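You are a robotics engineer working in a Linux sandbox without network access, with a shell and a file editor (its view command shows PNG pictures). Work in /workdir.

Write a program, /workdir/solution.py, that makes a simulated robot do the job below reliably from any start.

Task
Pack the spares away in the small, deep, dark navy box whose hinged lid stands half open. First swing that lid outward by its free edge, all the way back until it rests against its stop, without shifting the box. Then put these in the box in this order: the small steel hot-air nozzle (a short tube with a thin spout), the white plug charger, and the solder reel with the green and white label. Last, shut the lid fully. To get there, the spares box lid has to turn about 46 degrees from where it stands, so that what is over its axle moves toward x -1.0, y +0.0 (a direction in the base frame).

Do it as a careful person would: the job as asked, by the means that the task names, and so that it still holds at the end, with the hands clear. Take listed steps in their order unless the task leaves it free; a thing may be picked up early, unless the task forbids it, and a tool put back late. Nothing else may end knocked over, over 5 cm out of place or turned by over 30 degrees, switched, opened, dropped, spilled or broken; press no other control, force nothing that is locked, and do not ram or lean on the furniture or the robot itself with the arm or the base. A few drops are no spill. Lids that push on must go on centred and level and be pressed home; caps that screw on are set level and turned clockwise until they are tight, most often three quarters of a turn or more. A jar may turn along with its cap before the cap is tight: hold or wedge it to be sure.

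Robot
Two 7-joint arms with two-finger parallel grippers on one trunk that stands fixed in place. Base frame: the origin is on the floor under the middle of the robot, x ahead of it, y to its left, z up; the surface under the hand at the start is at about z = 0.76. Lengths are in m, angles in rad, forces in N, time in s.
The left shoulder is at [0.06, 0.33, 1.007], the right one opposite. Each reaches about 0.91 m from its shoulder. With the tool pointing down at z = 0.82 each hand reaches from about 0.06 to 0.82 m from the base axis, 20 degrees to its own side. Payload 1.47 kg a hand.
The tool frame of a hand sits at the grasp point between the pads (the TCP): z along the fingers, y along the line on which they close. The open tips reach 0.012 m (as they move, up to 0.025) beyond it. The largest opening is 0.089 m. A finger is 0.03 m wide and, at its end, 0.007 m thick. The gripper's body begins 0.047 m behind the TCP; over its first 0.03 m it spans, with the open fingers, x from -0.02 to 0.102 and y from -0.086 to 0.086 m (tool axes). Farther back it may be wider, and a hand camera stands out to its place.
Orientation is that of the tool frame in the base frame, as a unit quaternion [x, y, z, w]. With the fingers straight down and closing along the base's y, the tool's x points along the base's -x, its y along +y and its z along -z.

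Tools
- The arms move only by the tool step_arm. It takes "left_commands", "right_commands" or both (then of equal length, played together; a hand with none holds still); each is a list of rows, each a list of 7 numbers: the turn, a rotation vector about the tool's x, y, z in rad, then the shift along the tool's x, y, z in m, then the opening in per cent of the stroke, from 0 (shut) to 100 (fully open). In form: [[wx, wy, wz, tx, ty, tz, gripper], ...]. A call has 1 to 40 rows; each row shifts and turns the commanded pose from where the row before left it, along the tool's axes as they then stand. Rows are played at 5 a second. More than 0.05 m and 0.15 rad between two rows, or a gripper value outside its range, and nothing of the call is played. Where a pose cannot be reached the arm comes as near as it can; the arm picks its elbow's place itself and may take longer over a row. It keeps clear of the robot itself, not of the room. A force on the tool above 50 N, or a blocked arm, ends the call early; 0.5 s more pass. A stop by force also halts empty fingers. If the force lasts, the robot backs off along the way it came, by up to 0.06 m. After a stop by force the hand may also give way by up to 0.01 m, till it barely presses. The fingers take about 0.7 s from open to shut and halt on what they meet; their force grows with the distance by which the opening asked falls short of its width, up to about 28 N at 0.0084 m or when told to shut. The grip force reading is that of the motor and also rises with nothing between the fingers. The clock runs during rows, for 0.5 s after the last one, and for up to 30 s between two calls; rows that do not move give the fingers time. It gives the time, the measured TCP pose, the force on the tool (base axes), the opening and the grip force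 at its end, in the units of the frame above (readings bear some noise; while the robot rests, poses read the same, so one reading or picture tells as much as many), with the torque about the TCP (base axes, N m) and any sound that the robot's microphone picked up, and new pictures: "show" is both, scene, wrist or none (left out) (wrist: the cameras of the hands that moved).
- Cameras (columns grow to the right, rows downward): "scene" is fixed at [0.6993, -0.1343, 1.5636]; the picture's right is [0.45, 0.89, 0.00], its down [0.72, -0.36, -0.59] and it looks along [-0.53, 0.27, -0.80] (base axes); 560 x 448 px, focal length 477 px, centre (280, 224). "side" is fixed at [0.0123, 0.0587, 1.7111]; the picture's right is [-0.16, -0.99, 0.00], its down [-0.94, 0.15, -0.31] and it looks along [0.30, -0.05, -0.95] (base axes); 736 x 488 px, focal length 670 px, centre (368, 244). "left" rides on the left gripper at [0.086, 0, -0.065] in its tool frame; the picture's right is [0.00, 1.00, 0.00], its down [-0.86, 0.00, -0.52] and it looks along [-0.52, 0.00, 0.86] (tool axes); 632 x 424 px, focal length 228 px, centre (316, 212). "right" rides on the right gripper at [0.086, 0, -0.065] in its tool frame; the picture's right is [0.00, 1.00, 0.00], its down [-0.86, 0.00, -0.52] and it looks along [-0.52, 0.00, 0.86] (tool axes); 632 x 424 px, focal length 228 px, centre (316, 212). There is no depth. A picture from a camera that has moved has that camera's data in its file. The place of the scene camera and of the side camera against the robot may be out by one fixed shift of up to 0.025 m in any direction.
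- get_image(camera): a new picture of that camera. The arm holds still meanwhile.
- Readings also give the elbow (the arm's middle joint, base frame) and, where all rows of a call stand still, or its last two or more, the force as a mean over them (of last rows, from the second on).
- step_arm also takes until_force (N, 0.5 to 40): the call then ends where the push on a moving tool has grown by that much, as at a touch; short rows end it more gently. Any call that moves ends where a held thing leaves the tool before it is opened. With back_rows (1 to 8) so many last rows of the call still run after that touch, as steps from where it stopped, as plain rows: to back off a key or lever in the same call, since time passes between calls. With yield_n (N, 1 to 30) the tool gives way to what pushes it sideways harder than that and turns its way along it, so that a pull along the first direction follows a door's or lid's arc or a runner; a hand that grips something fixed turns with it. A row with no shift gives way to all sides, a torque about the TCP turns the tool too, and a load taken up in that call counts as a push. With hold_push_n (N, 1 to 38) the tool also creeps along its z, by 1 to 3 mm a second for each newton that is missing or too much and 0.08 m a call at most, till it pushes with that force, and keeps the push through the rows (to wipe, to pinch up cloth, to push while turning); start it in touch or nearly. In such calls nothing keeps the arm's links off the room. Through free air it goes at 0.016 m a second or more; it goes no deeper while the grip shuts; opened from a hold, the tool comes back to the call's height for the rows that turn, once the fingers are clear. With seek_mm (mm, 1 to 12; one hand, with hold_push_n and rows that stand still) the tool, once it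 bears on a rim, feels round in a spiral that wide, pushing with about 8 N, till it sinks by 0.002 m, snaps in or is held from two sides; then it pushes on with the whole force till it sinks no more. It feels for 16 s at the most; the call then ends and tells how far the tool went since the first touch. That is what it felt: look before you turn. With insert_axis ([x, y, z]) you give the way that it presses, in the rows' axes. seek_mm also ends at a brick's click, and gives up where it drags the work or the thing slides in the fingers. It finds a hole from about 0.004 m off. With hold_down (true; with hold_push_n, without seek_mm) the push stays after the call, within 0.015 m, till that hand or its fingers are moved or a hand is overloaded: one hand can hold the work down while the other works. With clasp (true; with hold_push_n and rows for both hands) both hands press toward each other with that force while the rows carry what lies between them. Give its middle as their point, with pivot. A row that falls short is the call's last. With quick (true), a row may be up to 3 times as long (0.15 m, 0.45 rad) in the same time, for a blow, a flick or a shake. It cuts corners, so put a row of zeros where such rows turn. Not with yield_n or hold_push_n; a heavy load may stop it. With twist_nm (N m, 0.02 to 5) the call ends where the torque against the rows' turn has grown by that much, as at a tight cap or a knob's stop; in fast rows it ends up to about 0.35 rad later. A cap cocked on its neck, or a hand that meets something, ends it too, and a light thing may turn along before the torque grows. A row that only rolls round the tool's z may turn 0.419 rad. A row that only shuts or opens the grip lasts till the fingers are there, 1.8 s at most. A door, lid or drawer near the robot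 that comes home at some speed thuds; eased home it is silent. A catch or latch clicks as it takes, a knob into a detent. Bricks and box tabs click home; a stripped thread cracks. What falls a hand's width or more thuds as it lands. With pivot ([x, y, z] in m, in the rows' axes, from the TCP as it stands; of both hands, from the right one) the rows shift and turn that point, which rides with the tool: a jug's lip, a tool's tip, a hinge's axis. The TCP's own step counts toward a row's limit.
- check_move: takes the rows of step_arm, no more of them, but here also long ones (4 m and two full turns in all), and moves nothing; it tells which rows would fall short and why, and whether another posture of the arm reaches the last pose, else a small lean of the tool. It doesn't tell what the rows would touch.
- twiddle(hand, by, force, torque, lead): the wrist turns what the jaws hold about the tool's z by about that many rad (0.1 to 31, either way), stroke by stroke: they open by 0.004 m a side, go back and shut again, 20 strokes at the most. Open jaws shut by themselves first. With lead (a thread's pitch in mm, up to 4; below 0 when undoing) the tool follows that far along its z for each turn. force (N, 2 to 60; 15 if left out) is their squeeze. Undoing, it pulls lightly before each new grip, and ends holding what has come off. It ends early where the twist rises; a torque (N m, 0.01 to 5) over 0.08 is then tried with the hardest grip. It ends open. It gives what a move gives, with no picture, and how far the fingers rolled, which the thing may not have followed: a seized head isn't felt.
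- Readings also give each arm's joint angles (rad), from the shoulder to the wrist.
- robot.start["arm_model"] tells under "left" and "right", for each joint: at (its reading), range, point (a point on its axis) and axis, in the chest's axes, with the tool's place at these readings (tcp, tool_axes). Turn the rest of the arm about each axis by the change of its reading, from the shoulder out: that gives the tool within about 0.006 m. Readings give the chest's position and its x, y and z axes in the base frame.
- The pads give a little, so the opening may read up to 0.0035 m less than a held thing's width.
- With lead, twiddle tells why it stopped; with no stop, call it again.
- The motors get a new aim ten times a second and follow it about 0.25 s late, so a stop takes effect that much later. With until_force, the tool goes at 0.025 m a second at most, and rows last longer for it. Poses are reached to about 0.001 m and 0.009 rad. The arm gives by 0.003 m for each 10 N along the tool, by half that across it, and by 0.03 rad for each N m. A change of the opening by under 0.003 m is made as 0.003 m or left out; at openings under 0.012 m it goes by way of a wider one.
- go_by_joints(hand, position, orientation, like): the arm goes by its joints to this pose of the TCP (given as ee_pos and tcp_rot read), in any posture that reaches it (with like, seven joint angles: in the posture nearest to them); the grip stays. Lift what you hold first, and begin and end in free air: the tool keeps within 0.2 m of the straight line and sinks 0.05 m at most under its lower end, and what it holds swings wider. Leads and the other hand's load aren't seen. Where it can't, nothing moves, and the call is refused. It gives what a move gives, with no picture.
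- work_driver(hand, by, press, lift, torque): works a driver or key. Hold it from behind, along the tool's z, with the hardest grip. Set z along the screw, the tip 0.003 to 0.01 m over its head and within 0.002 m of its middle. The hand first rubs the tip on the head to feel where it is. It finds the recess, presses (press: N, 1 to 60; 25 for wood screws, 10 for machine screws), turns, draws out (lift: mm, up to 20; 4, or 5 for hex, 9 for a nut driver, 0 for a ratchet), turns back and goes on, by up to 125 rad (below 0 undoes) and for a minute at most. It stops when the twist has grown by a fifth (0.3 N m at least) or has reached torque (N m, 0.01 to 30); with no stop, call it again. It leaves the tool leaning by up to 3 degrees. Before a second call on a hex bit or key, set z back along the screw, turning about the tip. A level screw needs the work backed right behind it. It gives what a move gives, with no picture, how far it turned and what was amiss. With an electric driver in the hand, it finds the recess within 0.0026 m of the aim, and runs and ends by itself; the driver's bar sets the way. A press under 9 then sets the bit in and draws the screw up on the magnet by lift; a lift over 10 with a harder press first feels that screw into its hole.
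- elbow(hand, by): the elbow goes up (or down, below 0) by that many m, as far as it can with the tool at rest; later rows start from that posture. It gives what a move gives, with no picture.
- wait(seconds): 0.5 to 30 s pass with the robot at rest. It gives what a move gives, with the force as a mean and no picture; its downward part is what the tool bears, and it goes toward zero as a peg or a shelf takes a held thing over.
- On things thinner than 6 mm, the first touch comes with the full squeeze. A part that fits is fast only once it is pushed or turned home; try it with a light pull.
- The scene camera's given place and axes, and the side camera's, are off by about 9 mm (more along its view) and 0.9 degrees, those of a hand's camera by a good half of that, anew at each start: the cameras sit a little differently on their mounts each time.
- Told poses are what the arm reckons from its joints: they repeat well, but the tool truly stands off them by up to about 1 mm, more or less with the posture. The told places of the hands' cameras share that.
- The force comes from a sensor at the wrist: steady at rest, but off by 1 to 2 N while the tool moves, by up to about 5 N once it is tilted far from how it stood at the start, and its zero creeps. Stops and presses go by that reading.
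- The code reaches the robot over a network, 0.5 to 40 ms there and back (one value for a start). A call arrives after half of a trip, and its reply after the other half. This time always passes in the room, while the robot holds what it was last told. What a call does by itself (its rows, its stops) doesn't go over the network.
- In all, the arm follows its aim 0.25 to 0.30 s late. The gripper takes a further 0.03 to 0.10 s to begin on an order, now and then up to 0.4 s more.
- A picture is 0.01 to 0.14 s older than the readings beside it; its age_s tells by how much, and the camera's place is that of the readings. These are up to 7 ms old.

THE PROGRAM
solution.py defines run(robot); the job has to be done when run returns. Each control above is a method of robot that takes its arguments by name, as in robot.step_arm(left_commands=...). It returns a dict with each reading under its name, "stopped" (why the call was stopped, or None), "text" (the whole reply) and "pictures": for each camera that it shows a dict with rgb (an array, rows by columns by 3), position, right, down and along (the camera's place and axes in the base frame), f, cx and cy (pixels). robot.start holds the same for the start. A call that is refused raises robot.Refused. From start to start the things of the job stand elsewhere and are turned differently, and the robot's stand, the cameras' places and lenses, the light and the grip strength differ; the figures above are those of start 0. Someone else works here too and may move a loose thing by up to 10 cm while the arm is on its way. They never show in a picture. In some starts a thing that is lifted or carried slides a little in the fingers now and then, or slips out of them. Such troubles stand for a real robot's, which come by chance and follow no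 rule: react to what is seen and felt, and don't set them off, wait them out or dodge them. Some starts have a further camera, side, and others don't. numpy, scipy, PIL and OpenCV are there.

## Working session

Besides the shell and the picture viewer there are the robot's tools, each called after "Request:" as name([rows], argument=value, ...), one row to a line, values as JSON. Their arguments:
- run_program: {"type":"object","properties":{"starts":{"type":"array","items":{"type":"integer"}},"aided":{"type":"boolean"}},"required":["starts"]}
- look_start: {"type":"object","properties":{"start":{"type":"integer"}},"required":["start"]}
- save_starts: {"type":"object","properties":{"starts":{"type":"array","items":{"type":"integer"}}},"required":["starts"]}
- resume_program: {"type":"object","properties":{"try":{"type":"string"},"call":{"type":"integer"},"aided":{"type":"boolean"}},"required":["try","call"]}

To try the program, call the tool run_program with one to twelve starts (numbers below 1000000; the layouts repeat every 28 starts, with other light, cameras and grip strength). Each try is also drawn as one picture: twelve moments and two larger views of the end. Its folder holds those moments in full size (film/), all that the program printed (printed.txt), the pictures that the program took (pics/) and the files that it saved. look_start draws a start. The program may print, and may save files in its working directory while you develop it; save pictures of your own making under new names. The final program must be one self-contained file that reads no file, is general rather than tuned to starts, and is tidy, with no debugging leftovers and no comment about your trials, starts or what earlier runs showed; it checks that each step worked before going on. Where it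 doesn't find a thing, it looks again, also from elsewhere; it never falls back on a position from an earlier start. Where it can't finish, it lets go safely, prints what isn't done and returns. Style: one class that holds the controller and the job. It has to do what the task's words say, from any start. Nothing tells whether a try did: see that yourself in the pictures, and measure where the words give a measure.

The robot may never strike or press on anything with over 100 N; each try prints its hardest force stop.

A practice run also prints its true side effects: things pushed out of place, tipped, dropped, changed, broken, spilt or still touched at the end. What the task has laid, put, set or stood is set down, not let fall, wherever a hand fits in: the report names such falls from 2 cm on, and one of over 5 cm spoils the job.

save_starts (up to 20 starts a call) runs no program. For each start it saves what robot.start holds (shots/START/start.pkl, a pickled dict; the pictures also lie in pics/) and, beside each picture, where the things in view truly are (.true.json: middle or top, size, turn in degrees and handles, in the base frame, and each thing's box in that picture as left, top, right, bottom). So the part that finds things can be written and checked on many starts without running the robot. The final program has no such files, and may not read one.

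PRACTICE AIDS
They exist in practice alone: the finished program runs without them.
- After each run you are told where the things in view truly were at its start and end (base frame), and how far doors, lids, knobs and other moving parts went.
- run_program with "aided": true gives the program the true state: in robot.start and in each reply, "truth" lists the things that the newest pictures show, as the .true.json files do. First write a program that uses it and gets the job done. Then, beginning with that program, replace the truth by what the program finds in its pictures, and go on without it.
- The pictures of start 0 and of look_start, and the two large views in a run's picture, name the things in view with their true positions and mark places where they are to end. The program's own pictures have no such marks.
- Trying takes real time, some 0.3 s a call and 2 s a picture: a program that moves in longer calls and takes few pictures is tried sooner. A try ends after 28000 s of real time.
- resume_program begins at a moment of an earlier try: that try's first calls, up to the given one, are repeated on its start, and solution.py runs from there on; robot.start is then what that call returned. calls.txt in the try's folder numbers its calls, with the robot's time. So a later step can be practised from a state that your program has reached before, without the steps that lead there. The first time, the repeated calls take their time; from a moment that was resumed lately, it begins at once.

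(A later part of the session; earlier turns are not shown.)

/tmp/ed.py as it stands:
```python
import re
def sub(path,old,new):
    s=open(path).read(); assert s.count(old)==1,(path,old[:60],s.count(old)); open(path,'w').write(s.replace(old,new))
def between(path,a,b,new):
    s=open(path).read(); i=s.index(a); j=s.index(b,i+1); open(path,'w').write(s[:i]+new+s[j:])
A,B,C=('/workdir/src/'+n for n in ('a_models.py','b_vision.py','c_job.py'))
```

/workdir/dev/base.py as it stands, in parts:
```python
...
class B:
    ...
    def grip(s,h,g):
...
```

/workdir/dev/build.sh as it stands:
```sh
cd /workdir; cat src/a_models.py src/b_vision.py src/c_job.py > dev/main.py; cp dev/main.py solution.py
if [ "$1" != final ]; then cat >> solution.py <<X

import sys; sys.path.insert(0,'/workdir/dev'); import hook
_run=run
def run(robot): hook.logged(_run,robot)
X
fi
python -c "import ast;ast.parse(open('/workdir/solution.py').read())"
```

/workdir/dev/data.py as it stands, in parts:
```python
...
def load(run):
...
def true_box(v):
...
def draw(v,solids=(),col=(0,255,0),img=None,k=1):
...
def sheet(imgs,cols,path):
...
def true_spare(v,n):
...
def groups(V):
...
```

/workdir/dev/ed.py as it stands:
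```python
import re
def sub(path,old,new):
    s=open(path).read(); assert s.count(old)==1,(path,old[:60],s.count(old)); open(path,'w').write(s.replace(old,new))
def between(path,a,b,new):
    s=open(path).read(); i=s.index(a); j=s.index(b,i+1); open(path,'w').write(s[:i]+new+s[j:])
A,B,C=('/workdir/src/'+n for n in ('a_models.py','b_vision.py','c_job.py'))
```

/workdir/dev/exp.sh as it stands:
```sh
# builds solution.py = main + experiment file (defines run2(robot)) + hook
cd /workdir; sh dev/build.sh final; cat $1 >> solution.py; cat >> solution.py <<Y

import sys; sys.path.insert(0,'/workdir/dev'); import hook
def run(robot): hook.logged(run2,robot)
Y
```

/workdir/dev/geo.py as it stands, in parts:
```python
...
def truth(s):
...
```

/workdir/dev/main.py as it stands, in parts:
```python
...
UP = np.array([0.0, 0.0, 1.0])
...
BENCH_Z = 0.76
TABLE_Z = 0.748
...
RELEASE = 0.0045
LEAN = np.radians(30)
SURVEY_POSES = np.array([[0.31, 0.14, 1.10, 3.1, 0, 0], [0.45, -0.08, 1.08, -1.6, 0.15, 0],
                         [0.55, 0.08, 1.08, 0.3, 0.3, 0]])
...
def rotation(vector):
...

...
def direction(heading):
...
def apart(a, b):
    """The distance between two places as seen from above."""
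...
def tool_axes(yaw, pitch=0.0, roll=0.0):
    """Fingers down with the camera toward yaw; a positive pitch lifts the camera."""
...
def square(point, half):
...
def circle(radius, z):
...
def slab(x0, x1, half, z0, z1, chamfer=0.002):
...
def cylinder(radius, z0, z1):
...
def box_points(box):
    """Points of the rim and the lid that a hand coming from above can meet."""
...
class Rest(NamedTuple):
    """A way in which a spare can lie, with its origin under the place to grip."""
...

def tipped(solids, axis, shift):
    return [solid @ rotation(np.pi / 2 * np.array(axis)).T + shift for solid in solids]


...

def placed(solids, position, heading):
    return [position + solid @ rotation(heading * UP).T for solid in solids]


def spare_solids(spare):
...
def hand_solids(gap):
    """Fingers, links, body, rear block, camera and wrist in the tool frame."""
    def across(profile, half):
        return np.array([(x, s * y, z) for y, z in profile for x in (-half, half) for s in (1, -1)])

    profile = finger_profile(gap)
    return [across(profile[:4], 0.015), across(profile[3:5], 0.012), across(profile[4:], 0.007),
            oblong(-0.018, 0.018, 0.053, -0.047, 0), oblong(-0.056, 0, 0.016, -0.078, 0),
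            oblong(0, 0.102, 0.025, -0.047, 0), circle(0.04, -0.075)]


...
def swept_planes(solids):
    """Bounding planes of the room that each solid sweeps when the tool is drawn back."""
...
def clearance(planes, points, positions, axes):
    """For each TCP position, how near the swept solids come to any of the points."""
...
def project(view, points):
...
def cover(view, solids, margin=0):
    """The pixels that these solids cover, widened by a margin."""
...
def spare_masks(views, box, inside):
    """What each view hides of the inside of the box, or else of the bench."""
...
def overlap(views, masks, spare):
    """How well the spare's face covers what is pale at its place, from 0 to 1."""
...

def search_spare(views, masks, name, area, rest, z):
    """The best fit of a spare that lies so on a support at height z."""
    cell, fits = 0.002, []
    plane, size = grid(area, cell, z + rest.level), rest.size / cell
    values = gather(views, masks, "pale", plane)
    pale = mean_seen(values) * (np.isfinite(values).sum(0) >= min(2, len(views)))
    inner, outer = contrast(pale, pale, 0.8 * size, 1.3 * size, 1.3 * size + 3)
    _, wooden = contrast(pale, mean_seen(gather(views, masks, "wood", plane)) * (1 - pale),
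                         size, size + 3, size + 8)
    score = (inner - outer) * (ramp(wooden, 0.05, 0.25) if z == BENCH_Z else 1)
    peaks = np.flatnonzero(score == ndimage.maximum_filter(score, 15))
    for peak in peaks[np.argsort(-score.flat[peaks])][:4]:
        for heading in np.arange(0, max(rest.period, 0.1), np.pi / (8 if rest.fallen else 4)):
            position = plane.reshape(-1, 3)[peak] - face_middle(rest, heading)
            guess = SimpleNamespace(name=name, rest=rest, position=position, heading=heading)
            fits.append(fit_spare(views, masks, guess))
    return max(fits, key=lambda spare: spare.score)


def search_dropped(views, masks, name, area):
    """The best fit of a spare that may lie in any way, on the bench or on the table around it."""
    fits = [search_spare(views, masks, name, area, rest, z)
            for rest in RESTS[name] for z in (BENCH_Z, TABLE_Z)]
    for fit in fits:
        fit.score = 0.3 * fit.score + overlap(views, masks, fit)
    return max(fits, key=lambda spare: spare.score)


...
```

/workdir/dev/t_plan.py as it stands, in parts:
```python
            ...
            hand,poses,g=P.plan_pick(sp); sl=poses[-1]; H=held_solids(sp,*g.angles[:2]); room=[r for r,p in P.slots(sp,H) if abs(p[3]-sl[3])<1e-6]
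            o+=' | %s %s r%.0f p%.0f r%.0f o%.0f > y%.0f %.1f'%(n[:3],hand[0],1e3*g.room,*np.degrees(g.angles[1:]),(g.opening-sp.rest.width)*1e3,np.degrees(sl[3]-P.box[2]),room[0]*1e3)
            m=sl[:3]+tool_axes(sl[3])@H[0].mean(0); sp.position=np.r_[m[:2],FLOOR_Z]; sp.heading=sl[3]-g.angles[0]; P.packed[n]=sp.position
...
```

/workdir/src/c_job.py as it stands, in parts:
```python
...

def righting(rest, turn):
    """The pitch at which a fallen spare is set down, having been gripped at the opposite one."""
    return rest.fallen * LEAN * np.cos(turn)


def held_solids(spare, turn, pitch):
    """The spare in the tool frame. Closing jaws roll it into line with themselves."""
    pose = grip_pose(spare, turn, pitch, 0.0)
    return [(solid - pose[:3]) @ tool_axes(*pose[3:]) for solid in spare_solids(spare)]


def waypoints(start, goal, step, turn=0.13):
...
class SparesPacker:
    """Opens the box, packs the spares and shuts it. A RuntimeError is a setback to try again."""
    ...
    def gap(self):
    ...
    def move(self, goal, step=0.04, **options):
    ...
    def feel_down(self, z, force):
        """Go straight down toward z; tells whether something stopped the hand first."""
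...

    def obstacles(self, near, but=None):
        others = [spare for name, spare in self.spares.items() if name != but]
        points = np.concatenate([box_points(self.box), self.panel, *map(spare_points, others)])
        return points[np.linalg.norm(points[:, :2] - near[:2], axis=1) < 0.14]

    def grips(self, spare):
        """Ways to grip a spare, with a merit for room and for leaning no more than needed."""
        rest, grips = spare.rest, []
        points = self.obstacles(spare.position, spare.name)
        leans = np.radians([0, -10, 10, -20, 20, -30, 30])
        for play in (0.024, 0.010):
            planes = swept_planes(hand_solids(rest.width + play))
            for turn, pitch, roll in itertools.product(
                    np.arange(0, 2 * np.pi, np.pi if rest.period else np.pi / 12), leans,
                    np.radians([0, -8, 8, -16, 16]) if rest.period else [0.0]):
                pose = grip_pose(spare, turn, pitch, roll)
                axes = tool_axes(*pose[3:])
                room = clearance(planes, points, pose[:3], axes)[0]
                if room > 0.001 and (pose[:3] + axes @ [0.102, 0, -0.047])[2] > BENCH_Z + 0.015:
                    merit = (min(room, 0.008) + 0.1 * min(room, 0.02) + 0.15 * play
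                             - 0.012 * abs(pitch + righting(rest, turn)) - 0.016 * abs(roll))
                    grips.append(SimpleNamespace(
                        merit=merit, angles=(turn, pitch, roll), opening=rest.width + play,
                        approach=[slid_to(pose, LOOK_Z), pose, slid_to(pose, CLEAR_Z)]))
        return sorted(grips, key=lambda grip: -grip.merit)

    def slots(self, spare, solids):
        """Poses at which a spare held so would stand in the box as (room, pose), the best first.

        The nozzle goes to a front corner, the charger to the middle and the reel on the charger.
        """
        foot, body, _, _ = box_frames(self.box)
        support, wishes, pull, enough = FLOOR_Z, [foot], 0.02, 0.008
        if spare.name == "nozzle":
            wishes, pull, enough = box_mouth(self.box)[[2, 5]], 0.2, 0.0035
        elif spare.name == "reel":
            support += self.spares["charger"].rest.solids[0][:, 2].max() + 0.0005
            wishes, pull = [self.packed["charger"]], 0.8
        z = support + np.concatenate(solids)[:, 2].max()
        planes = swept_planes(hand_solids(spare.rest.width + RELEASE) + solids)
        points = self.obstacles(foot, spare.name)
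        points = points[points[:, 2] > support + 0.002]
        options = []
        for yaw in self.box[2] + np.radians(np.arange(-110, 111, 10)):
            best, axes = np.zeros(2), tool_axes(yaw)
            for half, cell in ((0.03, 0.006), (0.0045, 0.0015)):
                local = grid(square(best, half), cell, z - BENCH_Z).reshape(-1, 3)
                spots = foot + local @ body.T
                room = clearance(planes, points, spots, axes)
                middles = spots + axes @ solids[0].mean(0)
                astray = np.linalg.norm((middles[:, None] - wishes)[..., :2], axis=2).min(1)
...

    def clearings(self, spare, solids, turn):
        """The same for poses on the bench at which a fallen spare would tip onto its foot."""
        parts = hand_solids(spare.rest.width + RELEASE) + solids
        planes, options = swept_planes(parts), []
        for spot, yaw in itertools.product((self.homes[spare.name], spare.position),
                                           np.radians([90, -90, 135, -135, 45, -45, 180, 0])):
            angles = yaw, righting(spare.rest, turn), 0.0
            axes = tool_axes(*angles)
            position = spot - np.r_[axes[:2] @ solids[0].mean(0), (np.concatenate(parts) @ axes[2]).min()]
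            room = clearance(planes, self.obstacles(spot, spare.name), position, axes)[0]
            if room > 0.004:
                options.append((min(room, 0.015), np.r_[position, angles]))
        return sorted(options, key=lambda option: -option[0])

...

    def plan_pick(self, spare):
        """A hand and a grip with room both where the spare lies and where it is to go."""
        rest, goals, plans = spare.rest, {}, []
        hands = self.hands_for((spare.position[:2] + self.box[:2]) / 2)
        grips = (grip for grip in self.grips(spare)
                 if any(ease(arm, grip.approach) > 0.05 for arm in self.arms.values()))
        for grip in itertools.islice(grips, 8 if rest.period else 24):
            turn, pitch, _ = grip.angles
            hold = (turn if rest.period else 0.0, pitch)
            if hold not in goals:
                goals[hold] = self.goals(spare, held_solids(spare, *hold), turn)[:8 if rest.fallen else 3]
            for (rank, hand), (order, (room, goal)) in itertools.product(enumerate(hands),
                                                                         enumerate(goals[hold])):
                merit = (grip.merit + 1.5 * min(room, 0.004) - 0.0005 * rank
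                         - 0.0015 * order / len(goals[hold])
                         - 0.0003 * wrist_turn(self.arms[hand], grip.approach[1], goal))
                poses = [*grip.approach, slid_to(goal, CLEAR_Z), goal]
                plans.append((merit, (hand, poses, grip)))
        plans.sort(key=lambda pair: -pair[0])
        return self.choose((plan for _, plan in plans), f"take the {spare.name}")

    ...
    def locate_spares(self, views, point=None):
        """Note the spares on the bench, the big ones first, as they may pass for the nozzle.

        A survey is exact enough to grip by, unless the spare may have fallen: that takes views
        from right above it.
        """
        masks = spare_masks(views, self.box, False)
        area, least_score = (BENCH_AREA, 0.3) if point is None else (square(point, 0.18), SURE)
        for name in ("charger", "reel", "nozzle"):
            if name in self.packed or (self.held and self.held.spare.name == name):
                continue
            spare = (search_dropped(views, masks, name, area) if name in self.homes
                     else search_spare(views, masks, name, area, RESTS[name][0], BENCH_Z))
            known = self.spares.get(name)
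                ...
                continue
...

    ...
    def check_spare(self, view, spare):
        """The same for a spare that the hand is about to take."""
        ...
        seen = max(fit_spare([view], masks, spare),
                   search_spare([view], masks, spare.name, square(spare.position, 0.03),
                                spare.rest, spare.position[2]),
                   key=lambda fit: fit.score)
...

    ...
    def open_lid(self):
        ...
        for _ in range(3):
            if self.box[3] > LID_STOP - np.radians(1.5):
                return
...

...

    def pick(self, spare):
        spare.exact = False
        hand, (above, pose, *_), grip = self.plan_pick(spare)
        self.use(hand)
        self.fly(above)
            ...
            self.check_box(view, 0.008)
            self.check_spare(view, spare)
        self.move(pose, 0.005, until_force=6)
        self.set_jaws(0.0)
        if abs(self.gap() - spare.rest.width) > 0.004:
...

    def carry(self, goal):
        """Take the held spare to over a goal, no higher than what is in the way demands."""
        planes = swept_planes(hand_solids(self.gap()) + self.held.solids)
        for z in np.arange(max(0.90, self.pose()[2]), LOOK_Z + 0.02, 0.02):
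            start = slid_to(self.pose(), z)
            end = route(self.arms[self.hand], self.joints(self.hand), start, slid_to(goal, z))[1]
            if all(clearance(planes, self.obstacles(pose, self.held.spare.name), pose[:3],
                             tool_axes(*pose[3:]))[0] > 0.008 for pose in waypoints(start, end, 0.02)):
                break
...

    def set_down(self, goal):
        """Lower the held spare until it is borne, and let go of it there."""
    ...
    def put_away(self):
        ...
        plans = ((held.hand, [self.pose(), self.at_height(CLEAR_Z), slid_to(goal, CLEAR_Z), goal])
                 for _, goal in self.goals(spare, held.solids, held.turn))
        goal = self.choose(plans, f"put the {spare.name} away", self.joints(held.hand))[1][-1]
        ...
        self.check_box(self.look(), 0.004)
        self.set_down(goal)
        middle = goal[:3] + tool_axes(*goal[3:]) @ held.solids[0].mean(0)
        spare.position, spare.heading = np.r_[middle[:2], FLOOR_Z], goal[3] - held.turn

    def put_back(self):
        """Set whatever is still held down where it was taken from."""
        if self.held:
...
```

```bash
cd /workdir/dev; cat > e9.py <<'E'
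from ed import *
sub(A,'LEAN = np.radians(30)\n','LEAN_DOWN = np.radians(-30)\nLEAN_UP = np.radians(45)\n')
sub(A,'''circle(0.04, -0.075)]''','''circle(0.04, -0.075), circle(0.11, -0.19)[::2]]''')
sub(A,'"""Fingers, links, body, rear block, camera and wrist in the tool frame."""','"""Fingers, links, body, rear block, camera, flange and wrist in the tool frame."""')
sub(C,'LID_STOP - np.radians(1.5)','LID_STOP - np.radians(3)')
sub(C,'0.2, 0.0035','0.2, 0.006')
between(C,'def righting(','def held_solids','')
sub(C,'''    def obstacles(self, near, but=None):
        others = [spare for name, spare in self.spares.items() if name != but]
        points = np.concatenate([box_points(self.box), self.panel, *map(spare_points, others)])
        return points[np.linalg.norm(points[:, :2] - near[:2], axis=1) < 0.14]
''','''    def obstacles(self, spare):
        others = [other for name, other in self.spares.items() if name != spare.name]
        return np.concatenate([box_points(self.box), self.panel, *map(spare_points, others)])
''')
sub(C,'''        points = self.obstacles(spare.position, spare.name)
        leans''','''        points, wanted = self.obstacles(spare), rest.fallen * LEAN_DOWN
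        leans''')
sub(C,'np.arange(0, 2 * np.pi, np.pi if rest.period else np.pi / 12)','np.arange(0, 2 * np.pi, rest.period or np.pi / 12)')
sub(C,'abs(pitch + righting(rest, turn))','abs(pitch - wanted)')
sub(C,'''        points = self.obstacles(foot, spare.name)
        points = points[points[:, 2] > support + 0.002]
''','''        points = self.obstacles(spare)
        points = points[(points[:, 2] > support + 0.002) & (apart(points.T, foot) < 0.14)]
''')
between(C,'    def clearings(self','    def plan_pick','''    def clearings(self, spare, solids):
        """The same for poses at which a fallen spare would tip onto its foot.

        They lie amid the places where things have stood, and so away from the bench's edges.
        """
        places = [np.r_[self.box[:2], BENCH_Z], *self.homes.values(),
                  *(other.position for name, other in self.spares.items() if name not in self.homes)]
        middle = np.mean(places, axis=0)
        spots = np.linspace(middle, places, 6).reshape(-1, 3)
        parts = hand_solids(spare.rest.width + RELEASE) + solids
        planes, points, options = swept_planes(parts), self.obstacles(spare), []
        for yaw in np.arange(12) * np.pi / 6:
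            axes = tool_axes(yaw, LEAN_UP)
            lowest = (np.concatenate(parts) @ axes[2]).min()
            positions = spots - np.r_[axes[:2] @ solids[0].mean(0), lowest]
            room = clearance(planes, points, positions, axes)
            merit = np.minimum(room, 0.02) - 0.1 * apart(spots.T, middle)
            k = merit.argmax()
            if room[k] > 0.004:
                options.append((merit[k], room[k], np.r_[positions[k], yaw, LEAN_UP, 0]))
        return [option[1:] for option in sorted(options, key=lambda option: -option[0])]

    def goals(self, spare, solids):
        return (self.clearings if spare.rest.fallen else self.slots)(spare, solids)

''')
sub(C,'self.goals(spare, held_solids(spare, *hold), turn)[:8 if rest.fallen else 3]','self.goals(spare, held_solids(spare, *hold))[:12 if rest.fallen else 3]')
sub(C,'self.goals(spare, held.solids, held.turn)','self.goals(spare, held.solids)')
sub(C,'''            if all(clearance(planes, self.obstacles(pose, self.held.spare.name), pose[:3],
                             tool_axes(*pose[3:]))[0] > 0.008 for pose in waypoints(start, end, 0.02)):''','''            if all(clearance(planes, points, pose[:3], tool_axes(*pose[3:]))[0] > 0.008
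                   for pose in waypoints(start, end, 0.02)):''')
sub(C,'''        planes = swept_planes(hand_solids(self.gap()) + self.held.solids)
''','''        planes = swept_planes(hand_solids(self.gap()) + self.held.solids)
        points = self.obstacles(self.held.spare)
''')
sub(C,'''        self.set_down(goal)
        middle =''','''        try:
            self.set_down(goal)
        except RuntimeError:
            self.put_back()  # a bump shifts the spare in the fingers, so it has to be gripped anew
            raise
        middle =''')
E
python e9.py; sh build.sh; sed -i "s/o+=' | %s %s r%.0f p%.0f r%.0f o%.0f > y%.0f %.1f'%(n\[:3\],hand\[0\],1e3\*g.room,/o+=' | %s p%.0f r%.0f o%.0f > y%.0f %.1f'%(hand[0],/" t_plan.py; OMP_NUM_THREADS=1 python t_plan.py
```

```text
0 | l p0 r0 o24 > y90 5.8 | l p0 r16 o24 > y40 4.1 | r p0 r0 o24 > y30 7.6 3s
1 | l p-20 r0 o24 > y0 6.1 | l p-20 r0 o24 > y40 5.1 | l p0 r0 o24 > y0 7.1 3s
2 | l p0 r0 o24 > y90 5.8 | l p-10 r0 o24 > y40 4.0 | l p0 r0 o24 > y40 4.6 3s
3 | l p-10 r0 o24 > y90 5.8 | l p0 r-16 o24 > y40 4.1 | l p0 r0 o24 > y30 7.6 4s
4 | l p0 r0 o24 > y90 5.8 | l p0 r16 o10 > y40 4.1 | l p0 r0 o24 > y30 7.6 2s
5 | l p0 r0 o24 > y90 5.8 | l p0 r0 o24 > y40 4.1 | r p0 r0 o24 > y30 7.6 3s
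6 | l p0 r0 o24 > y90 5.8 | l p0 r0 o24 > y40 4.1 | l p-10 r0 o24 > y30 6.9 3s
7 | l p0 r0 o24 > y90 5.8 | l p0 r0 o24 > y40 4.1 | l p0 r0 o24 > y30 7.6 3s
8 | l p0 r0 o24 > y90 5.8 | l p0 r0 o24 > y40 4.1 | r p0 r0 o24 > y30 7.6 3s
9 | l p0 r0 o24 > y-90 5.8 | l p0 r0 o24 > y-40 4.1 | r p-20 r0 o24 > y-30 7.7 4s
10 | r p0 r0 o24 > y-90 5.8 | l p0 r0 o24 > y-40 4.1 | r p0 r0 o24 > y-30 7.6 4s
11 | l p0 r0 o24 > y-90 5.8 | l p0 r-8 o24 > y-40 4.1 | r p0 r0 o24 > y-30 7.6 3s
12 | l p0 r0 o24 > y90 5.8 | l p0 r0 o24 > y40 4.1 | l p0 r0 o24 > y30 7.6 2s
13 | l p0 r0 o24 > y90 5.8 | l p0 r0 o24 > y40 4.1 | r p0 r0 o24 > y30 7.6 3s
14 | l p0 r0 o24 > y-90 5.8 | l p0 r0 o24 > y-40 4.1 | r p-10 r0 o24 > y-30 6.9 3s
15 | l p-10 r0 o24 > y90 5.9 | l p0 r0 o24 > y40 4.1 | l p-10 r0 o24 > y30 6.9 4s
16 | l p0 r0 o24 > y-90 5.8 | r p-10 r0 o24 > y-40 4.0 | l p0 r0 o24 > y-40 4.6 2s
17 | l p0 r0 o24 > y90 5.8 | l p0 r0 o24 > y40 4.1 | r p0 r0 o24 > y30 7.6 3s
18 | r p10 r0 o24 > y-90 5.9 | r p0 r0 o24 > y-40 4.1 | r p0 r0 o24 > y-30 7.6 3s
19 | l p-20 r0 o24 > y0 6.1 | l p0 r0 o24 > y-40 4.1 | r p0 r0 o24 > y0 7.1 4s
20 | l p0 r0 o24 > y-90 5.8 | l p0 r0 o24 > y-40 4.1 | r p0 r0 o24 > y-30 7.6 3s
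21 | l p0 r0 o24 > y-90 5.8 | l p0 r0 o24 > y-40 4.1 | r p0 r0 o24 > y-30 7.6 3s
22 | l p0 r0 o24 > y90 5.8 | l p0 r0 o24 > y40 4.1 | l p0 r0 o24 > y30 7.6 2s
23 | l p0 r0 o24 > y90 5.8 | r p0 r0 o24 > y40 4.1 | l p0 r0 o24 > y30 7.6 2s
24 | l p0 r0 o24 > y-90 5.8 | l p0 r0 o24 > y-40 4.1 | r p0 r0 o24 > y-30 7.6 2s
25 | l p0 r0 o24 > y90 5.8 | l p0 r0 o24 > y40 4.1 | r p0 r0 o24 > y30 7.6 3s
26 | l p0 r0 o24 > y-90 5.8 | l p0 r0 o24 > y-40 4.1 | l p0 r0 o24 > y-30 7.6 3s
27 | r p0 r0 o24 > y90 5.8 | l p-10 r8 o24 > y40 4.0 | l p0 r0 o24 > y40 4.6 2s
```

```bash
cd /workdir/dev; cat > x_resume.py <<'E'

def run2(robot):
    import pickle,glob,os
    key='%s %s'%(robot.start['left_joint angles'],robot.start['right_joint angles'])
    run=pickle.load(open('/workdir/dev/moments.pkl','rb'))
    k=min(run,key=lambda m:np.abs(m[0]-np.r_[robot.start['left_joint angles'],robot.start['right_joint angles']]).max())
    _,start,homes,mounts,packed=k
    robot.start=dict(robot.start)
    for n in start: robot.start.setdefault(n,start[n])
    P=SparesPacker(robot); P.homes=dict(homes); P.mounts=mounts
    P.run()
E
cat > moments.py <<'E'
import sys,pickle,numpy as np
out=[]
for a in sys.argv[1:]:
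    run,c,names=a.split('@'); start,calls=pickle.load(open('/workdir/runs/%s/calls.pkl'%run,'rb')); o=calls[int(c)-1][2]
    sn=[o['snap'] for n,kw,o in calls if o['snap'] and len(o['snap']['spares'])==3][0]
    out.append((np.r_[o['left_joint angles'],o['right_joint angles']],{k:start[k] for k in('arm_model','chest position','chest axes')},{k:v[0] for k,v in sn['spares'].items() if k[0] in names},sn['mounts'],None))
pickle.dump(out,open('/workdir/dev/moments.pkl','wb'))
E
python moments.py 019_start32@47@n 019_start29@47@n 016_start6@213@ncr 016_start13@175@ncr 016_start25@105@n; sh exp.sh dev/x_resume.py
```

```text
(no output)
```

Request:
resume_program(try="019_start32", call=47, aided=true)

```text
start 32: the program ran to its end; ended at 629 s after 303 calls; force stops 0; side effects: none; picture: runs/020_start32/film.png
truly, at the start (base frame, m): spares box lid middle [0.503, 0.142, 0.877], turned to 53.8 degrees (shut 0.0, open 100.0); spare hot-air nozzle middle [0.351, 0.245, 0.777], turned 138.0 degrees; navy spares box middle [0.525, 0.135, 0.797], turned 72.0 degrees; plug charger middle [0.424, 0.192, 0.772], turned 80.0 degrees; solder reel middle [0.384, -0.08, 0.772], turned 92.0 degrees; soldering station cord middle [0.621, -0.279, 0.795]; opened phone housing middle [0.64, 0.18, 0.753], turned 170.0 degrees
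truly, at the end (base frame, m): spares box lid middle [0.526, 0.132, 0.838], turned to -0.0 degrees (shut 0.0, open 100.0); spare hot-air nozzle middle [0.547, 0.163, 0.781], turned 54.0 degrees; navy spares box middle [0.525, 0.132, 0.797], turned 74.0 degrees; plug charger middle [0.514, 0.124, 0.776], turned -156.0 degrees; solder reel middle [0.523, 0.13, 0.8], turned 122.0 degrees; soldering station middle [0.616, -0.405, 0.802], turned 90.0 degrees
truly, parts that move: spares box lid turns from 0 (shut) to 100 (open) degrees: 53.8 at the start, -0 to 100 on the way, -0 at the end; tool case lid turns from 0 (shut) to 105 (open) degrees: -0 at the start, -0 to -0 on the way, -0 at the end; iron power switch turns from -12 (shut) to 12 (open) degrees: -12 at the start, -12 to -12 on the way, -12 at the end
Setback (pack the nozzle): the nozzle slipped out of the fingers
Setback (pack the nozzle): the fingers did not close on the nozzle
Setback (pack the nozzle): the nozzle seemed to have moved
Setback (pack the nozzle): the nozzle is not in the box yet
```

Request:
resume_program(try="019_start29", call=47, aided=true)

```text
start 29: the program ran to its end; ended at 422 s after 200 calls; force stops 0; side effects: none; picture: runs/021_start29/film.png
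truly, at the start (base frame, m): spares box lid middle [0.371, 0.04, 0.877], turned to 53.8 degrees (shut 0.0, open 100.0); spare hot-air nozzle middle [0.431, 0.119, 0.777], turned 12.0 degrees; navy spares box middle [0.376, 0.018, 0.797], turned 12.0 degrees; plug charger middle [0.358, 0.126, 0.772], turned -141.0 degrees; solder reel middle [0.342, -0.085, 0.772], turned -112.0 degrees; soldering station plug middle [0.64, -0.242, 0.91], turned 0.0 degrees; opened phone housing middle [0.64, 0.18, 0.753], turned 170.0 degrees; orange keypad flex middle [0.636, 0.159, 0.753], turned 162.0 degrees
truly, at the end (base frame, m): spares box lid middle [0.379, 0.016, 0.838], turned to -0.0 degrees (shut 0.0, open 100.0); spare hot-air nozzle middle [0.414, 0.009, 0.781], turned -95.0 degrees; navy spares box middle [0.378, 0.016, 0.797], turned 12.0 degrees; plug charger middle [0.361, 0.025, 0.776], turned 142.0 degrees; solder reel middle [0.372, 0.018, 0.8], turned -111.0 degrees; soldering station middle [0.616, -0.405, 0.802], turned 90.0 degrees
truly, parts that move: spares box lid turns from 0 (shut) to 100 (open) degrees: 53.8 at the start, -0 to 100 on the way, -0 at the end; tool case lid turns from 0 (shut) to 105 (open) degrees: -0 at the start, -0 to -0 on the way, -0 at the end; iron power switch turns from -12 (shut) to 12 (open) degrees: -12 at the start, -12 to -12 on the way, -12 at the end
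Setback (pack the nozzle): the nozzle seemed to have moved
Setback (pack the nozzle): the nozzle is not in the box yet
```

Request:
resume_program(try="016_start6", call=213, aided=true)

```text
start 6: the program ran to its end; ended at 765 s after 260 calls; force stops 0; side effects: none; picture: runs/022_start6/film.png
truly, at the start (base frame, m): spares box lid middle [0.384, -0.086, 0.877], turned to 53.8 degrees (shut 0.0, open 100.0); spare hot-air nozzle middle [0.28, 0.175, 0.777], turned 45.0 degrees; navy spares box middle [0.406, -0.083, 0.797], turned 98.0 degrees; plug charger middle [0.502, 0.167, 0.772], turned 157.0 degrees; solder reel middle [0.293, -0.015, 0.772], turned 142.0 degrees; soldering station plug middle [0.59, -0.242, 0.91], turned 0.0 degrees; soldering station cord middle [0.571, -0.279, 0.795]; orange keypad flex middle [0.586, 0.159, 0.753], turned 162.0 degrees; opened phone housing middle [0.59, 0.18, 0.753], turned 170.0 degrees; soldering station middle [0.566, -0.405, 0.802], turned 90.0 degrees
truly, at the end (base frame, m): spares box lid middle [0.408, -0.082, 0.838], turned to -0.0 degrees (shut 0.0, open 100.0); spare hot-air nozzle middle [0.416, -0.045, 0.781], turned 14.0 degrees; navy spares box middle [0.408, -0.082, 0.797], turned 98.0 degrees; plug charger middle [0.405, -0.085, 0.782], turned -172.0 degrees; solder reel middle [0.414, -0.083, 0.812], turned -63.0 degrees; soldering station middle [0.566, -0.405, 0.802], turned 90.0 degrees; soldering station plug middle [0.59, -0.242, 0.91], turned 0.0 degrees; soldering station cord middle [0.571, -0.279, 0.795]
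truly, parts that move: spares box lid turns from 0 (shut) to 100 (open) degrees: 53.8 at the start, -0 to 100 on the way, -0 at the end; tool case lid turns from 0 (shut) to 105 (open) degrees: -0 at the start, -0 to -0 on the way, -0 at the end; side cutters arm turns from 0 (shut) to 26 (open) degrees: -0 at the start, -0 to -0 on the way, -0 at the end; iron power switch turns from -12 (shut) to 12 (open) degrees: -12 at the start, -12 to -12 on the way, -12 at the end; iron temperature knob turns from 0 (shut) to 270 (open) degrees: 0 at the start, 0 to 0 on the way, 0 at the end
Setback (pack the charger): the charger slipped out of the fingers
Setback (pack the reel): the reel seemed to have moved
Setback (pack the reel): the box seemed to have moved
Setback (pack the reel): the reel is not in the box yet
```

```bash
cd /workdir; cat > dev/story.py <<'E'
import pickle,numpy as np,sys
from scipy.spatial.transform import Rotation as R
run,name=sys.argv[1:3]
start,calls=pickle.load(open('/workdir/runs/%s/calls.pkl'%run,'rb')); last=None
for l in open('/workdir/runs/%s/trace.txt'%run).read().split('\n'):
    if not l or l[0]=='R': continue
    if l[0]=='#':
        if 'Done: pack the '+name in l: break
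        if name in l: print('#',l.split('): ')[-1][:50])
        continue
    i=int(l.split()[0]); n,kw,o=calls[i-1]; tag=l.split()[2]
    if n=='wait': continue
    if n=='get_image':
        t=[t for t in o['truth'] if name in t['name'] and 'box' not in t['name']]
        if t and (last is None or t[0]['tilt']!=last[1] or np.abs(np.subtract(t[0]['centre'],last[0])).max()>.003) and t[0]['centre'][2]<.95: last=(t[0]['centre'],t[0]['tilt']); print(i,'   true',*last)
    elif (tag.endswith(('pick/set_jaws','set_down/set_jaws')) or o['stopped']) and n=='step_arm':
        h=[k for k in kw if k.endswith('_commands')][0].split('_')[0]; s=o['snap']['spares'][name]
        print(i,tag[-17:],h[0],np.round(o[h+'_ee_pos'],3),o[h+'_finger_gap'],R.from_quat(o[h+'_tcp_rot']).as_euler('ZYX',degrees=True).round()[:2],'S'*bool(o['stopped']),s[0].round(3),round(np.degrees(s[1])),round(float(s[2]),2))
E
python dev/story.py 020_start32 nozzle; echo; python dev/story.py 021_start29 nozzle
```

```text
5    true [0.49, 0.216, 0.769] 111
78 ack/pick/set_jaws l [0.497 0.227 0.794] 0.0244 [-68. -10.]  [0.492 0.221 0.76 ] 292 0.72
83 way/set_down/move l [0.277 0.039 0.896] 0.0 [ -0. -45.] S [0.492 0.221 0.76 ] 292 0.72
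# the nozzle slipped out of the fingers
87    true [0.392, 0.247, 0.769] 111
140 ack/pick/set_jaws l [0.381 0.237 0.809] 0.0 [45.  0.]  [0.384 0.241 0.76 ] 0 0.74
141 ack/pick/set_jaws l [0.381 0.237 0.807] 0.03 [45. -0.]  [0.384 0.241 0.76 ] 0 0.74
# the fingers did not close on the nozzle
145    true [0.374, 0.253, 0.772] 90
# the nozzle seemed to have moved
177 ack/pick/set_jaws l [0.368 0.25  0.791] 0.0224 [59. 30.]  [0.363 0.239 0.76 ] 59 0.9
181    true [0.296, 0.039, 0.9] 17
183 put_away/set_down l [0.388 0.041 0.788] 0.0224 [ -1. -45.] S [0.363 0.239 0.76 ] 59 0.9
184 set_down/set_jaws l [0.387 0.04  0.788] 0.0263 [ -1. -45.]  [0.363 0.239 0.76 ] 59 0.9
189    true [0.409, 0.04, 0.777] 0
# the nozzle is not in the box yet
204 ack/pick/set_jaws l [0.41  0.035 0.802] 0.0059 [105.   0.]  [0.407 0.041 0.748] 0 0.99
208    true [0.546, 0.164, 0.934] 1
211 set_down/set_jaws l [0.544 0.158 0.808] 0.012 [73.  0.]  [0.407 0.041 0.748] 0 0.99
216    true [0.546, 0.163, 0.781] 0

5    true [0.45, 0.152, 0.769] 111
# the nozzle seemed to have moved
# the nozzle seemed to have moved
71 ack/pick/set_jaws l [0.45  0.151 0.791] 0.0224 [58. 30.]  [0.444 0.14  0.76 ] 59 0.69
75    true [0.487, 0.213, 0.894] 36
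77 put_away/set_down l [0.441 0.134 0.789] 0.0224 [-120.  -45.] S [0.444 0.14  0.76 ] 59 0.69
78 set_down/set_jaws l [0.441 0.135 0.789] 0.0264 [-120.  -45.]  [0.444 0.14  0.76 ] 59 0.69
83    true [0.438, 0.132, 0.777] 0
# the nozzle is not in the box yet
98 ack/pick/set_jaws l [0.433 0.139 0.807] 0.0061 [-60. -10.]  [0.438 0.132 0.76 ] 0 0.97
104 put_away/set_down l [0.41  0.011 0.814] 0.0061 [12. -0.] S [0.438 0.132 0.76 ] 0 0.97
105 set_down/set_jaws l [0.41  0.011 0.814] 0.012 [12. -0.]  [0.438 0.132 0.76 ] 0 0.97
110    true [0.411, 0.013, 0.781] 0
```

```bash
cd /workdir/dev; cat > e10.py <<'E'
from ed import *
between(A,'def tipped(','def placed(','''def tipped(solids, degrees, shift):
    return [solid @ rotation(np.radians(degrees)).T + shift for solid in solids]


NOZZLE = [cylinder(0.011, 0, 0.012), np.r_[circle(0.011, 0.012), circle(0.003, 0.021)],
          cylinder(0.003, 0.021, 0.034)]
CHARGER = [slab(-0.0215, 0.0215, 0.0175, 0, 0.0235, 0.003),
           *(slab(0.022, 0.041, 0.002, 0.010, 0.014, 0) + [0, y, 0] for y in (-0.0095, 0.0095))]
REEL = [cylinder(0.015, 0.002, 0.022), cylinder(0.0225, 0, 0.002), cylinder(0.0225, 0.022, 0.024)]


def lying_nozzle(tilt, height):
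    """The tube's flanks mirror the bench, so it looks thinner than it is."""
    gleam = cylinder(0.008, 0, 0.013) - [0.0025, 0, 0]
    *solids, gleam, neck = tipped([*NOZZLE, gleam, cylinder(0.006, 0.015, 0.019)],
                                  [0, tilt, 0], height * UP)
    return Rest(solids, [gleam, solids[2]], 0.016, 0.008, 2 * np.pi, 0.022, 0.004,
                mirror=[neck], fallen=True)


def edgewise_charger():
    solids = tipped(CHARGER, [90, 0, 0], [0, 0.012, 0.0175])
    return Rest(solids, solids[:1], 0.03, 0.016, np.pi, 0.024, 0.018)


def edgewise_reel():
    """Like the nozzle's tube, the wound solder looks thinner than it is."""
    face = [cylinder(0.011, 0.002, 0.022) - [0.002, 0, 0], cylinder(0.0215, 0, 0.003),
            cylinder(0.0215, 0.021, 0.024)]
    solids = tipped(REEL + face, [0, 90, 0], [-0.012, 0, 0.0225])
    return Rest(solids[:3], solids[3:], 0.03, 0.016, np.pi, 0.045, 0.01, fallen=True)


RESTS = {
    "nozzle": [Rest(NOZZLE, NOZZLE[1:2], 0.015, 0.010, 0, 0.006, 0.0225, 0.005,
                    mirror=[cylinder(0.008, 0.021, 0.034)]),
               lying_nozzle(90, 0.0113), lying_nozzle(111, 0.0149)],
    "charger": [Rest(CHARGER, CHARGER[:1], 0.02, 0.021, np.pi, 0.036, 0.011, -0.005),
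                edgewise_charger()],
    "reel": [Rest(REEL, REEL[1:], 0.024, 0.022, 0, 0.045, 0.005, -0.003), edgewise_reel()],
}


''')
E
python e10.py; sh build.sh; cp ../runs/019_start32/mounts.pkl ../runs/020_start32/; cp ../runs/019_start29/mounts.pkl ../runs/021_start29/;  cp ../runs/016_start6/mounts.pkl ../runs/022_start6/; cat > t_fall6.py <<'E'
from data import *
import itertools,glob,multiprocessing as mp
cv2.setNumThreads(1)
def job(run):
    V=load(run); out=[]; last=None
    for vs in groups(V):
        v=vs[-1]; t=v.truth['nozzle']
        if len(vs)!=3 or M.apart(t['centre'],v.tcp)>.05 or t['centre'][2]>.779 or t['centre'][2]<.7 or 'nozzle' not in v.truth: continue
        if last==t['centre']: continue
        last=t['centre']
        masks=M.spare_masks(vs,true_box(v),False)
        for n in('charger','reel'): masks=[m|M.cover(w,M.spare_solids(true_spare(v,n)),3) for w,m in zip(vs,masks)]
        fits=[M.search_spare(vs,masks,'nozzle',M.square(t['centre'],.05),r,z) for r,z in itertools.product(M.RESTS['nozzle'],(M.BENCH_Z,M.TABLE_Z))]
        out.append('%s %d t%d '%(run[1:3]+run[9:],v.n,t['tilt'])+' '.join('%d/%d'%(100*f.score,100*M.overlap(vs,masks,f)) for f in fits))
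    return out
if __name__=='__main__':
    for o in mp.Pool(2).map(job,['019_start29','019_start32','020_start32','021_start29','017_start13','022_start6']): print('\n'.join(o))
E
OMP_NUM_THREADS=1 python t_fall6.py
```

```text
1929 57 t111 59/47 49/34 45/52 46/41 63/60 33/39
1929 131 t0 93/72 76/66 44/46 42/52 43/47 45/54
1932 66 t111 52/37 23/23 74/49 55/42 79/45 51/47
1932 111 t111 48/45 51/45 44/52 53/45 59/58 51/47
2032 31 t111 62/40 38/28 75/50 54/20 78/51 54/40
2032 131 t111 67/53 63/48 51/54 53/55 60/59 52/53
2032 151 t90 83/55 58/48 84/68 58/59 75/70 60/59
2032 195 t0 83/58 93/71 27/30 43/44 28/41 49/55
2129 31 t111 53/48 45/36 39/55 28/28 49/49 31/36
2129 89 t0 82/69 72/60 38/42 41/43 41/51 44/56
1713 41 t90 73/55 83/46 72/65 46/51 67/62 43/43
1713 87 t90 74/51 87/46 69/66 45/52 63/57 36/38
1713 114 t0 96/76 84/73 40/46 43/50 41/50 45/60
226 30 t0 100/74 62/66 46/48 40/48 47/51 40/56
```

```bash
cd /workdir/dev; cat > t_fall7.py <<'E'
from data import *
crops=[]
for run,n,k in (('019_start29',57,2),('019_start32',66,2),('019_start32',111,2),('020_start32',131,2),('021_start29',31,2),('020_start32',195,0)):
    vs=[g for g in groups(load(run)) if g[-1].n==n][0]; v=vs[-1]; t=v.truth['nozzle']; masks=M.spare_masks(vs,true_box(v),False)
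    for m in('charger','reel'): masks=[a|M.cover(w,M.spare_solids(true_spare(v,m)),3) for w,a in zip(vs,masks)]
    f=M.search_spare(vs,masks,'nozzle',M.square(t['centre'],.05),M.RESTS['nozzle'][k],.76)
    for w in vs:
        q=tuple(map(float,M.project(w,np.array(t['centre']))*3))
        crops.append(cv2.getRectSubPix(draw(w,[],k=3),(110,110),q))
        w.rgb=np.dstack([(w.pale*255).astype(np.uint8)]*3)
        crops.append(cv2.getRectSubPix(draw(w,M.placed(f.rest.face,f.position,f.heading),k=3),(110,110),q))
sheet(crops,12,'o.png')
E
python t_fall7.py
```

```text
(no output)
```

View /workdir/dev/o.png

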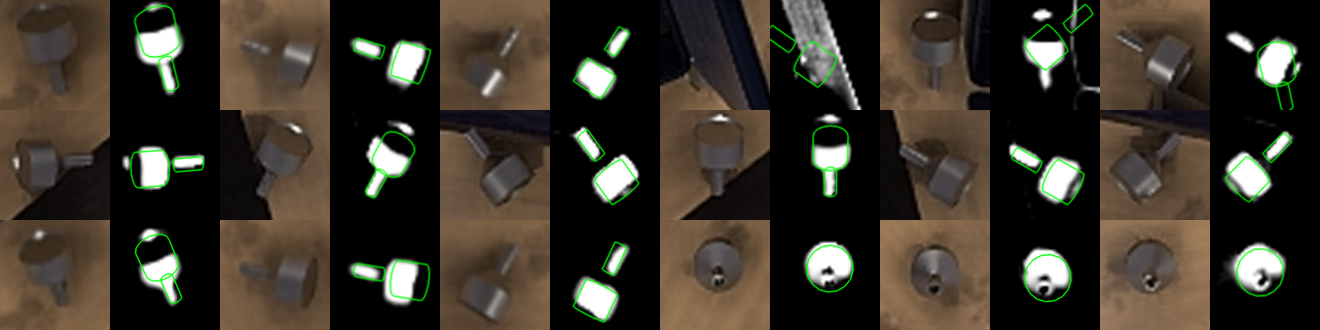

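```bash
cd /workdir/dev; cat > t_fall8.py <<'E'
from data import *
import itertools,multiprocessing as mp
cv2.setNumThreads(1)
CASES=[('019_start29',57),('019_start32',66),('019_start32',111),('020_start32',31),('020_start32',131),('020_start32',151),('021_start29',31),('017_start13',41),('017_start13',87),('016_start25',106),('019_start29',131),('020_start32',195),('021_start29',89)]
G=[]
for run,n in CASES:
    V=load(run); k=[i for i,v in enumerate(V) if v.n==n][0]; vs=V[k-2:k+1]; v=vs[-1]; masks=M.spare_masks(vs,true_box(v),False)
    for m in('charger','reel'): masks=[a|M.cover(w,M.spare_solids(true_spare(v,m)),3) for w,a in zip(vs,masks)]
    G.append((vs,masks,v.truth['nozzle']))
def job(a):
    o=[]
    for vs,masks,t in G:
        if a is None: rests=M.RESTS['nozzle'][:1]
        else:
            r,cut,x0,x1=a; g=M.cylinder(r,x0,x1); g=g[g[:,0]<cut]; rests=[]
            for k,(tilt,h) in enumerate(((90,.0113),(111,.0149))):
                R=M.RESTS['nozzle'][1+k]; rests.append(R._replace(face=[M.tipped([g],[0,tilt,0],h*M.UP)[0],R.face[1]]))
        F=[M.search_spare(vs,masks,'nozzle',M.square(t['centre'],.025),r,.76) for r in rests]
        S=[.3*f.score+M.overlap(vs,masks,f) for f in F]; f=F[np.argmax(S)]
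        c=f.position+.0165*M.direction(f.heading)*(a is not None)
        o.append('%d%s'%(100*max(S),'!' if M.apart(c,t['centre'])>.004 else ' '))
    return str(a).ljust(28)+' '.join(o)
if __name__=='__main__':
    print('\n'.join(mp.Pool(2).map(job,[None,(.011,-.003,0,.013),(.011,-.006,0,.013),(.011,-.006,0,.015),(.010,-.003,0,.014),(.009,0.001,0,.014),(.010,-.003,.001,.016)])))
E
OMP_NUM_THREADS=1 python t_fall8.py
```

```text
None                        65! 55! 64! 57! 74! 81! 65! 77! 74! 72! 101  85  92 
(0.011, -0.003, 0, 0.013)   76  68  78  69  80  86  67  82  78  96  58! 43! 63!
(0.011, -0.006, 0, 0.013)   85  72  83  75  79  85! 75  84  87  89  49! 38  48!
(0.011, -0.006, 0, 0.015)   84  66! 78  72  77  90! 79  83  83  90  54! 42! 50!
(0.01, -0.003, 0, 0.014)    83  68! 79  70! 80  93  73  86  83  94  57! 44  61!
(0.009, 0.001, 0, 0.014)    78  68! 79  72! 80  94  68  85  82  92  62! 51! 70!
(0.01, -0.003, 0.001, 0.016)81  66  76  69  79  93  79  86  80  93  64! 53! 59!
```

```bash
cd /workdir/dev; cat > e11.py <<'E'
from ed import *
sub(A,'''    """The tube's flanks mirror the bench, so it looks thinner than it is."""
    gleam = cylinder(0.008, 0, 0.013) - [0.0025, 0, 0]
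    *solids, gleam, neck = tipped([*NOZZLE, gleam, cylinder(0.006, 0.015, 0.019)],
                                  [0, tilt, 0], height * UP)
''','''    """Only the top of the tube looks pale, as its flanks and its end mirror the bench."""
    tube, neck = cylinder(0.011, 0, 0.0135), cylinder(0.006, 0.015, 0.019)
    *solids, gleam, neck = tipped([*NOZZLE, tube[tube[:, 0] < -0.006], neck], [0, tilt, 0], height * UP)
''')
sub(A,'''"""Like the nozzle's tube, the wound solder looks thinner than it is."""''','''"""The flanks of the wound solder mirror the bench, so it looks thinner than it is."""''')
sub(B,'''        fit.score = 0.3 * fit.score + overlap(views, masks, fit)
''','''        fit.score = 0.3 * fit.score + overlap(views, masks, fit)
        fit.position[2] = BENCH_Z
''')
sub(B,'''"""The best fit of a spare that may lie in any way, on the bench or on the table around it."""''','''"""The best fit of a spare that may lie in any way, on the bench or on the table around it.

    Pictures hardly tell the two levels apart, so it is given as on the bench.
    """''')
sub(C,'''search_spare([view], masks, spare.name, square(spare.position, 0.03),
                                spare.rest, spare.position[2]),''','''search_spare([view], masks, spare.name, square(spare.position, 0.03), spare.rest),''')
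sub(C,'RESTS[name][0], BENCH_Z))','RESTS[name][0]))')
sub(B,'def search_spare(views, masks, name, area, rest, z):','def search_spare(views, masks, name, area, rest, z=BENCH_Z):')
sub(C,'''            self.check_spare(view, spare)
        self.move(pose, 0.005, until_force=6)
''','''            if not dropped:
                self.check_spare(view, spare)
        self.move(pose, 0.005, until_force=6)
        if dropped:
            tips = (pose[:3] + hand_solids(grip.opening)[0] @ tool_axes(*pose[3:]).T)[:, 2].min()
            on_bench = self.feel_down(pose[2] - (tips - BENCH_Z) - 0.007, 3)
            pose = np.r_[pose[:2], pose[2] if on_bench else pose[2] + TABLE_Z - BENCH_Z, pose[3:]]
            self.move(pose, 0.003)
''')
sub(C,'''    def pick(self, spare):
        spare.exact = False
''','''    def pick(self, spare):
        """Grip a spare. Under one that may have been dropped, first feel how low the ground is."""
        spare.exact, dropped = False, spare.name in self.homes
''')
E
python e11.py; sh exp.sh dev/x_resume.py; grep -n "def pick" -A32 ../src/c_job.py
```

```text
617:    def pick(self, spare):
618-        """Grip a spare. Under one that may have been dropped, first feel how low the ground is."""
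619-        spare.exact, dropped = False, spare.name in self.homes
620-        hand, (above, pose, *_), grip = self.plan_pick(spare)
621-        self.use(hand)
622-        self.fly(above)
623-        self.opening[hand] = grip.opening
624-        for z in (CLEAR_Z, pose[2] + 0.04):
625-            self.move(slid_to(pose, z), 0.03)
626-            view = self.look()
627-            self.check_box(view, 0.008)
628-            if not dropped:
629-                self.check_spare(view, spare)
630-        self.move(pose, 0.005, until_force=6)
631-        if dropped:
632-            tips = (pose[:3] + hand_solids(grip.opening)[0] @ tool_axes(*pose[3:]).T)[:, 2].min()
633-            on_bench = self.feel_down(pose[2] - (tips - BENCH_Z) - 0.007, 3)
634-            pose = np.r_[pose[:2], pose[2] if on_bench else pose[2] + TABLE_Z - BENCH_Z, pose[3:]]
635-            self.move(pose, 0.003)
636-        self.set_jaws(0.0)
637-        if abs(self.gap() - spare.rest.width) > 0.004:
638-            self.set_jaws(grip.opening)
639-            raise RuntimeError(f"the fingers did not close on the {spare.name}")
640-        self.homes.setdefault(spare.name, spare.position.copy())
641-        self.held = SimpleNamespace(hand=hand, spare=spare, turn=grip.angles[0], origin=pose,
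642-                                    solids=held_solids(spare, *grip.angles[:2]))
643-
644-    def carry(self, goal):
645-        """Take the held spare to over a goal, no higher than what is in the way demands."""
646-        planes = swept_planes(hand_solids(self.gap()) + self.held.solids)
647-        points = self.obstacles(self.held.spare)
648-        for z in np.arange(max(0.90, self.pose()[2]), LOOK_Z + 0.02, 0.02):
649-            start = slid_to(self.pose(), z)
```

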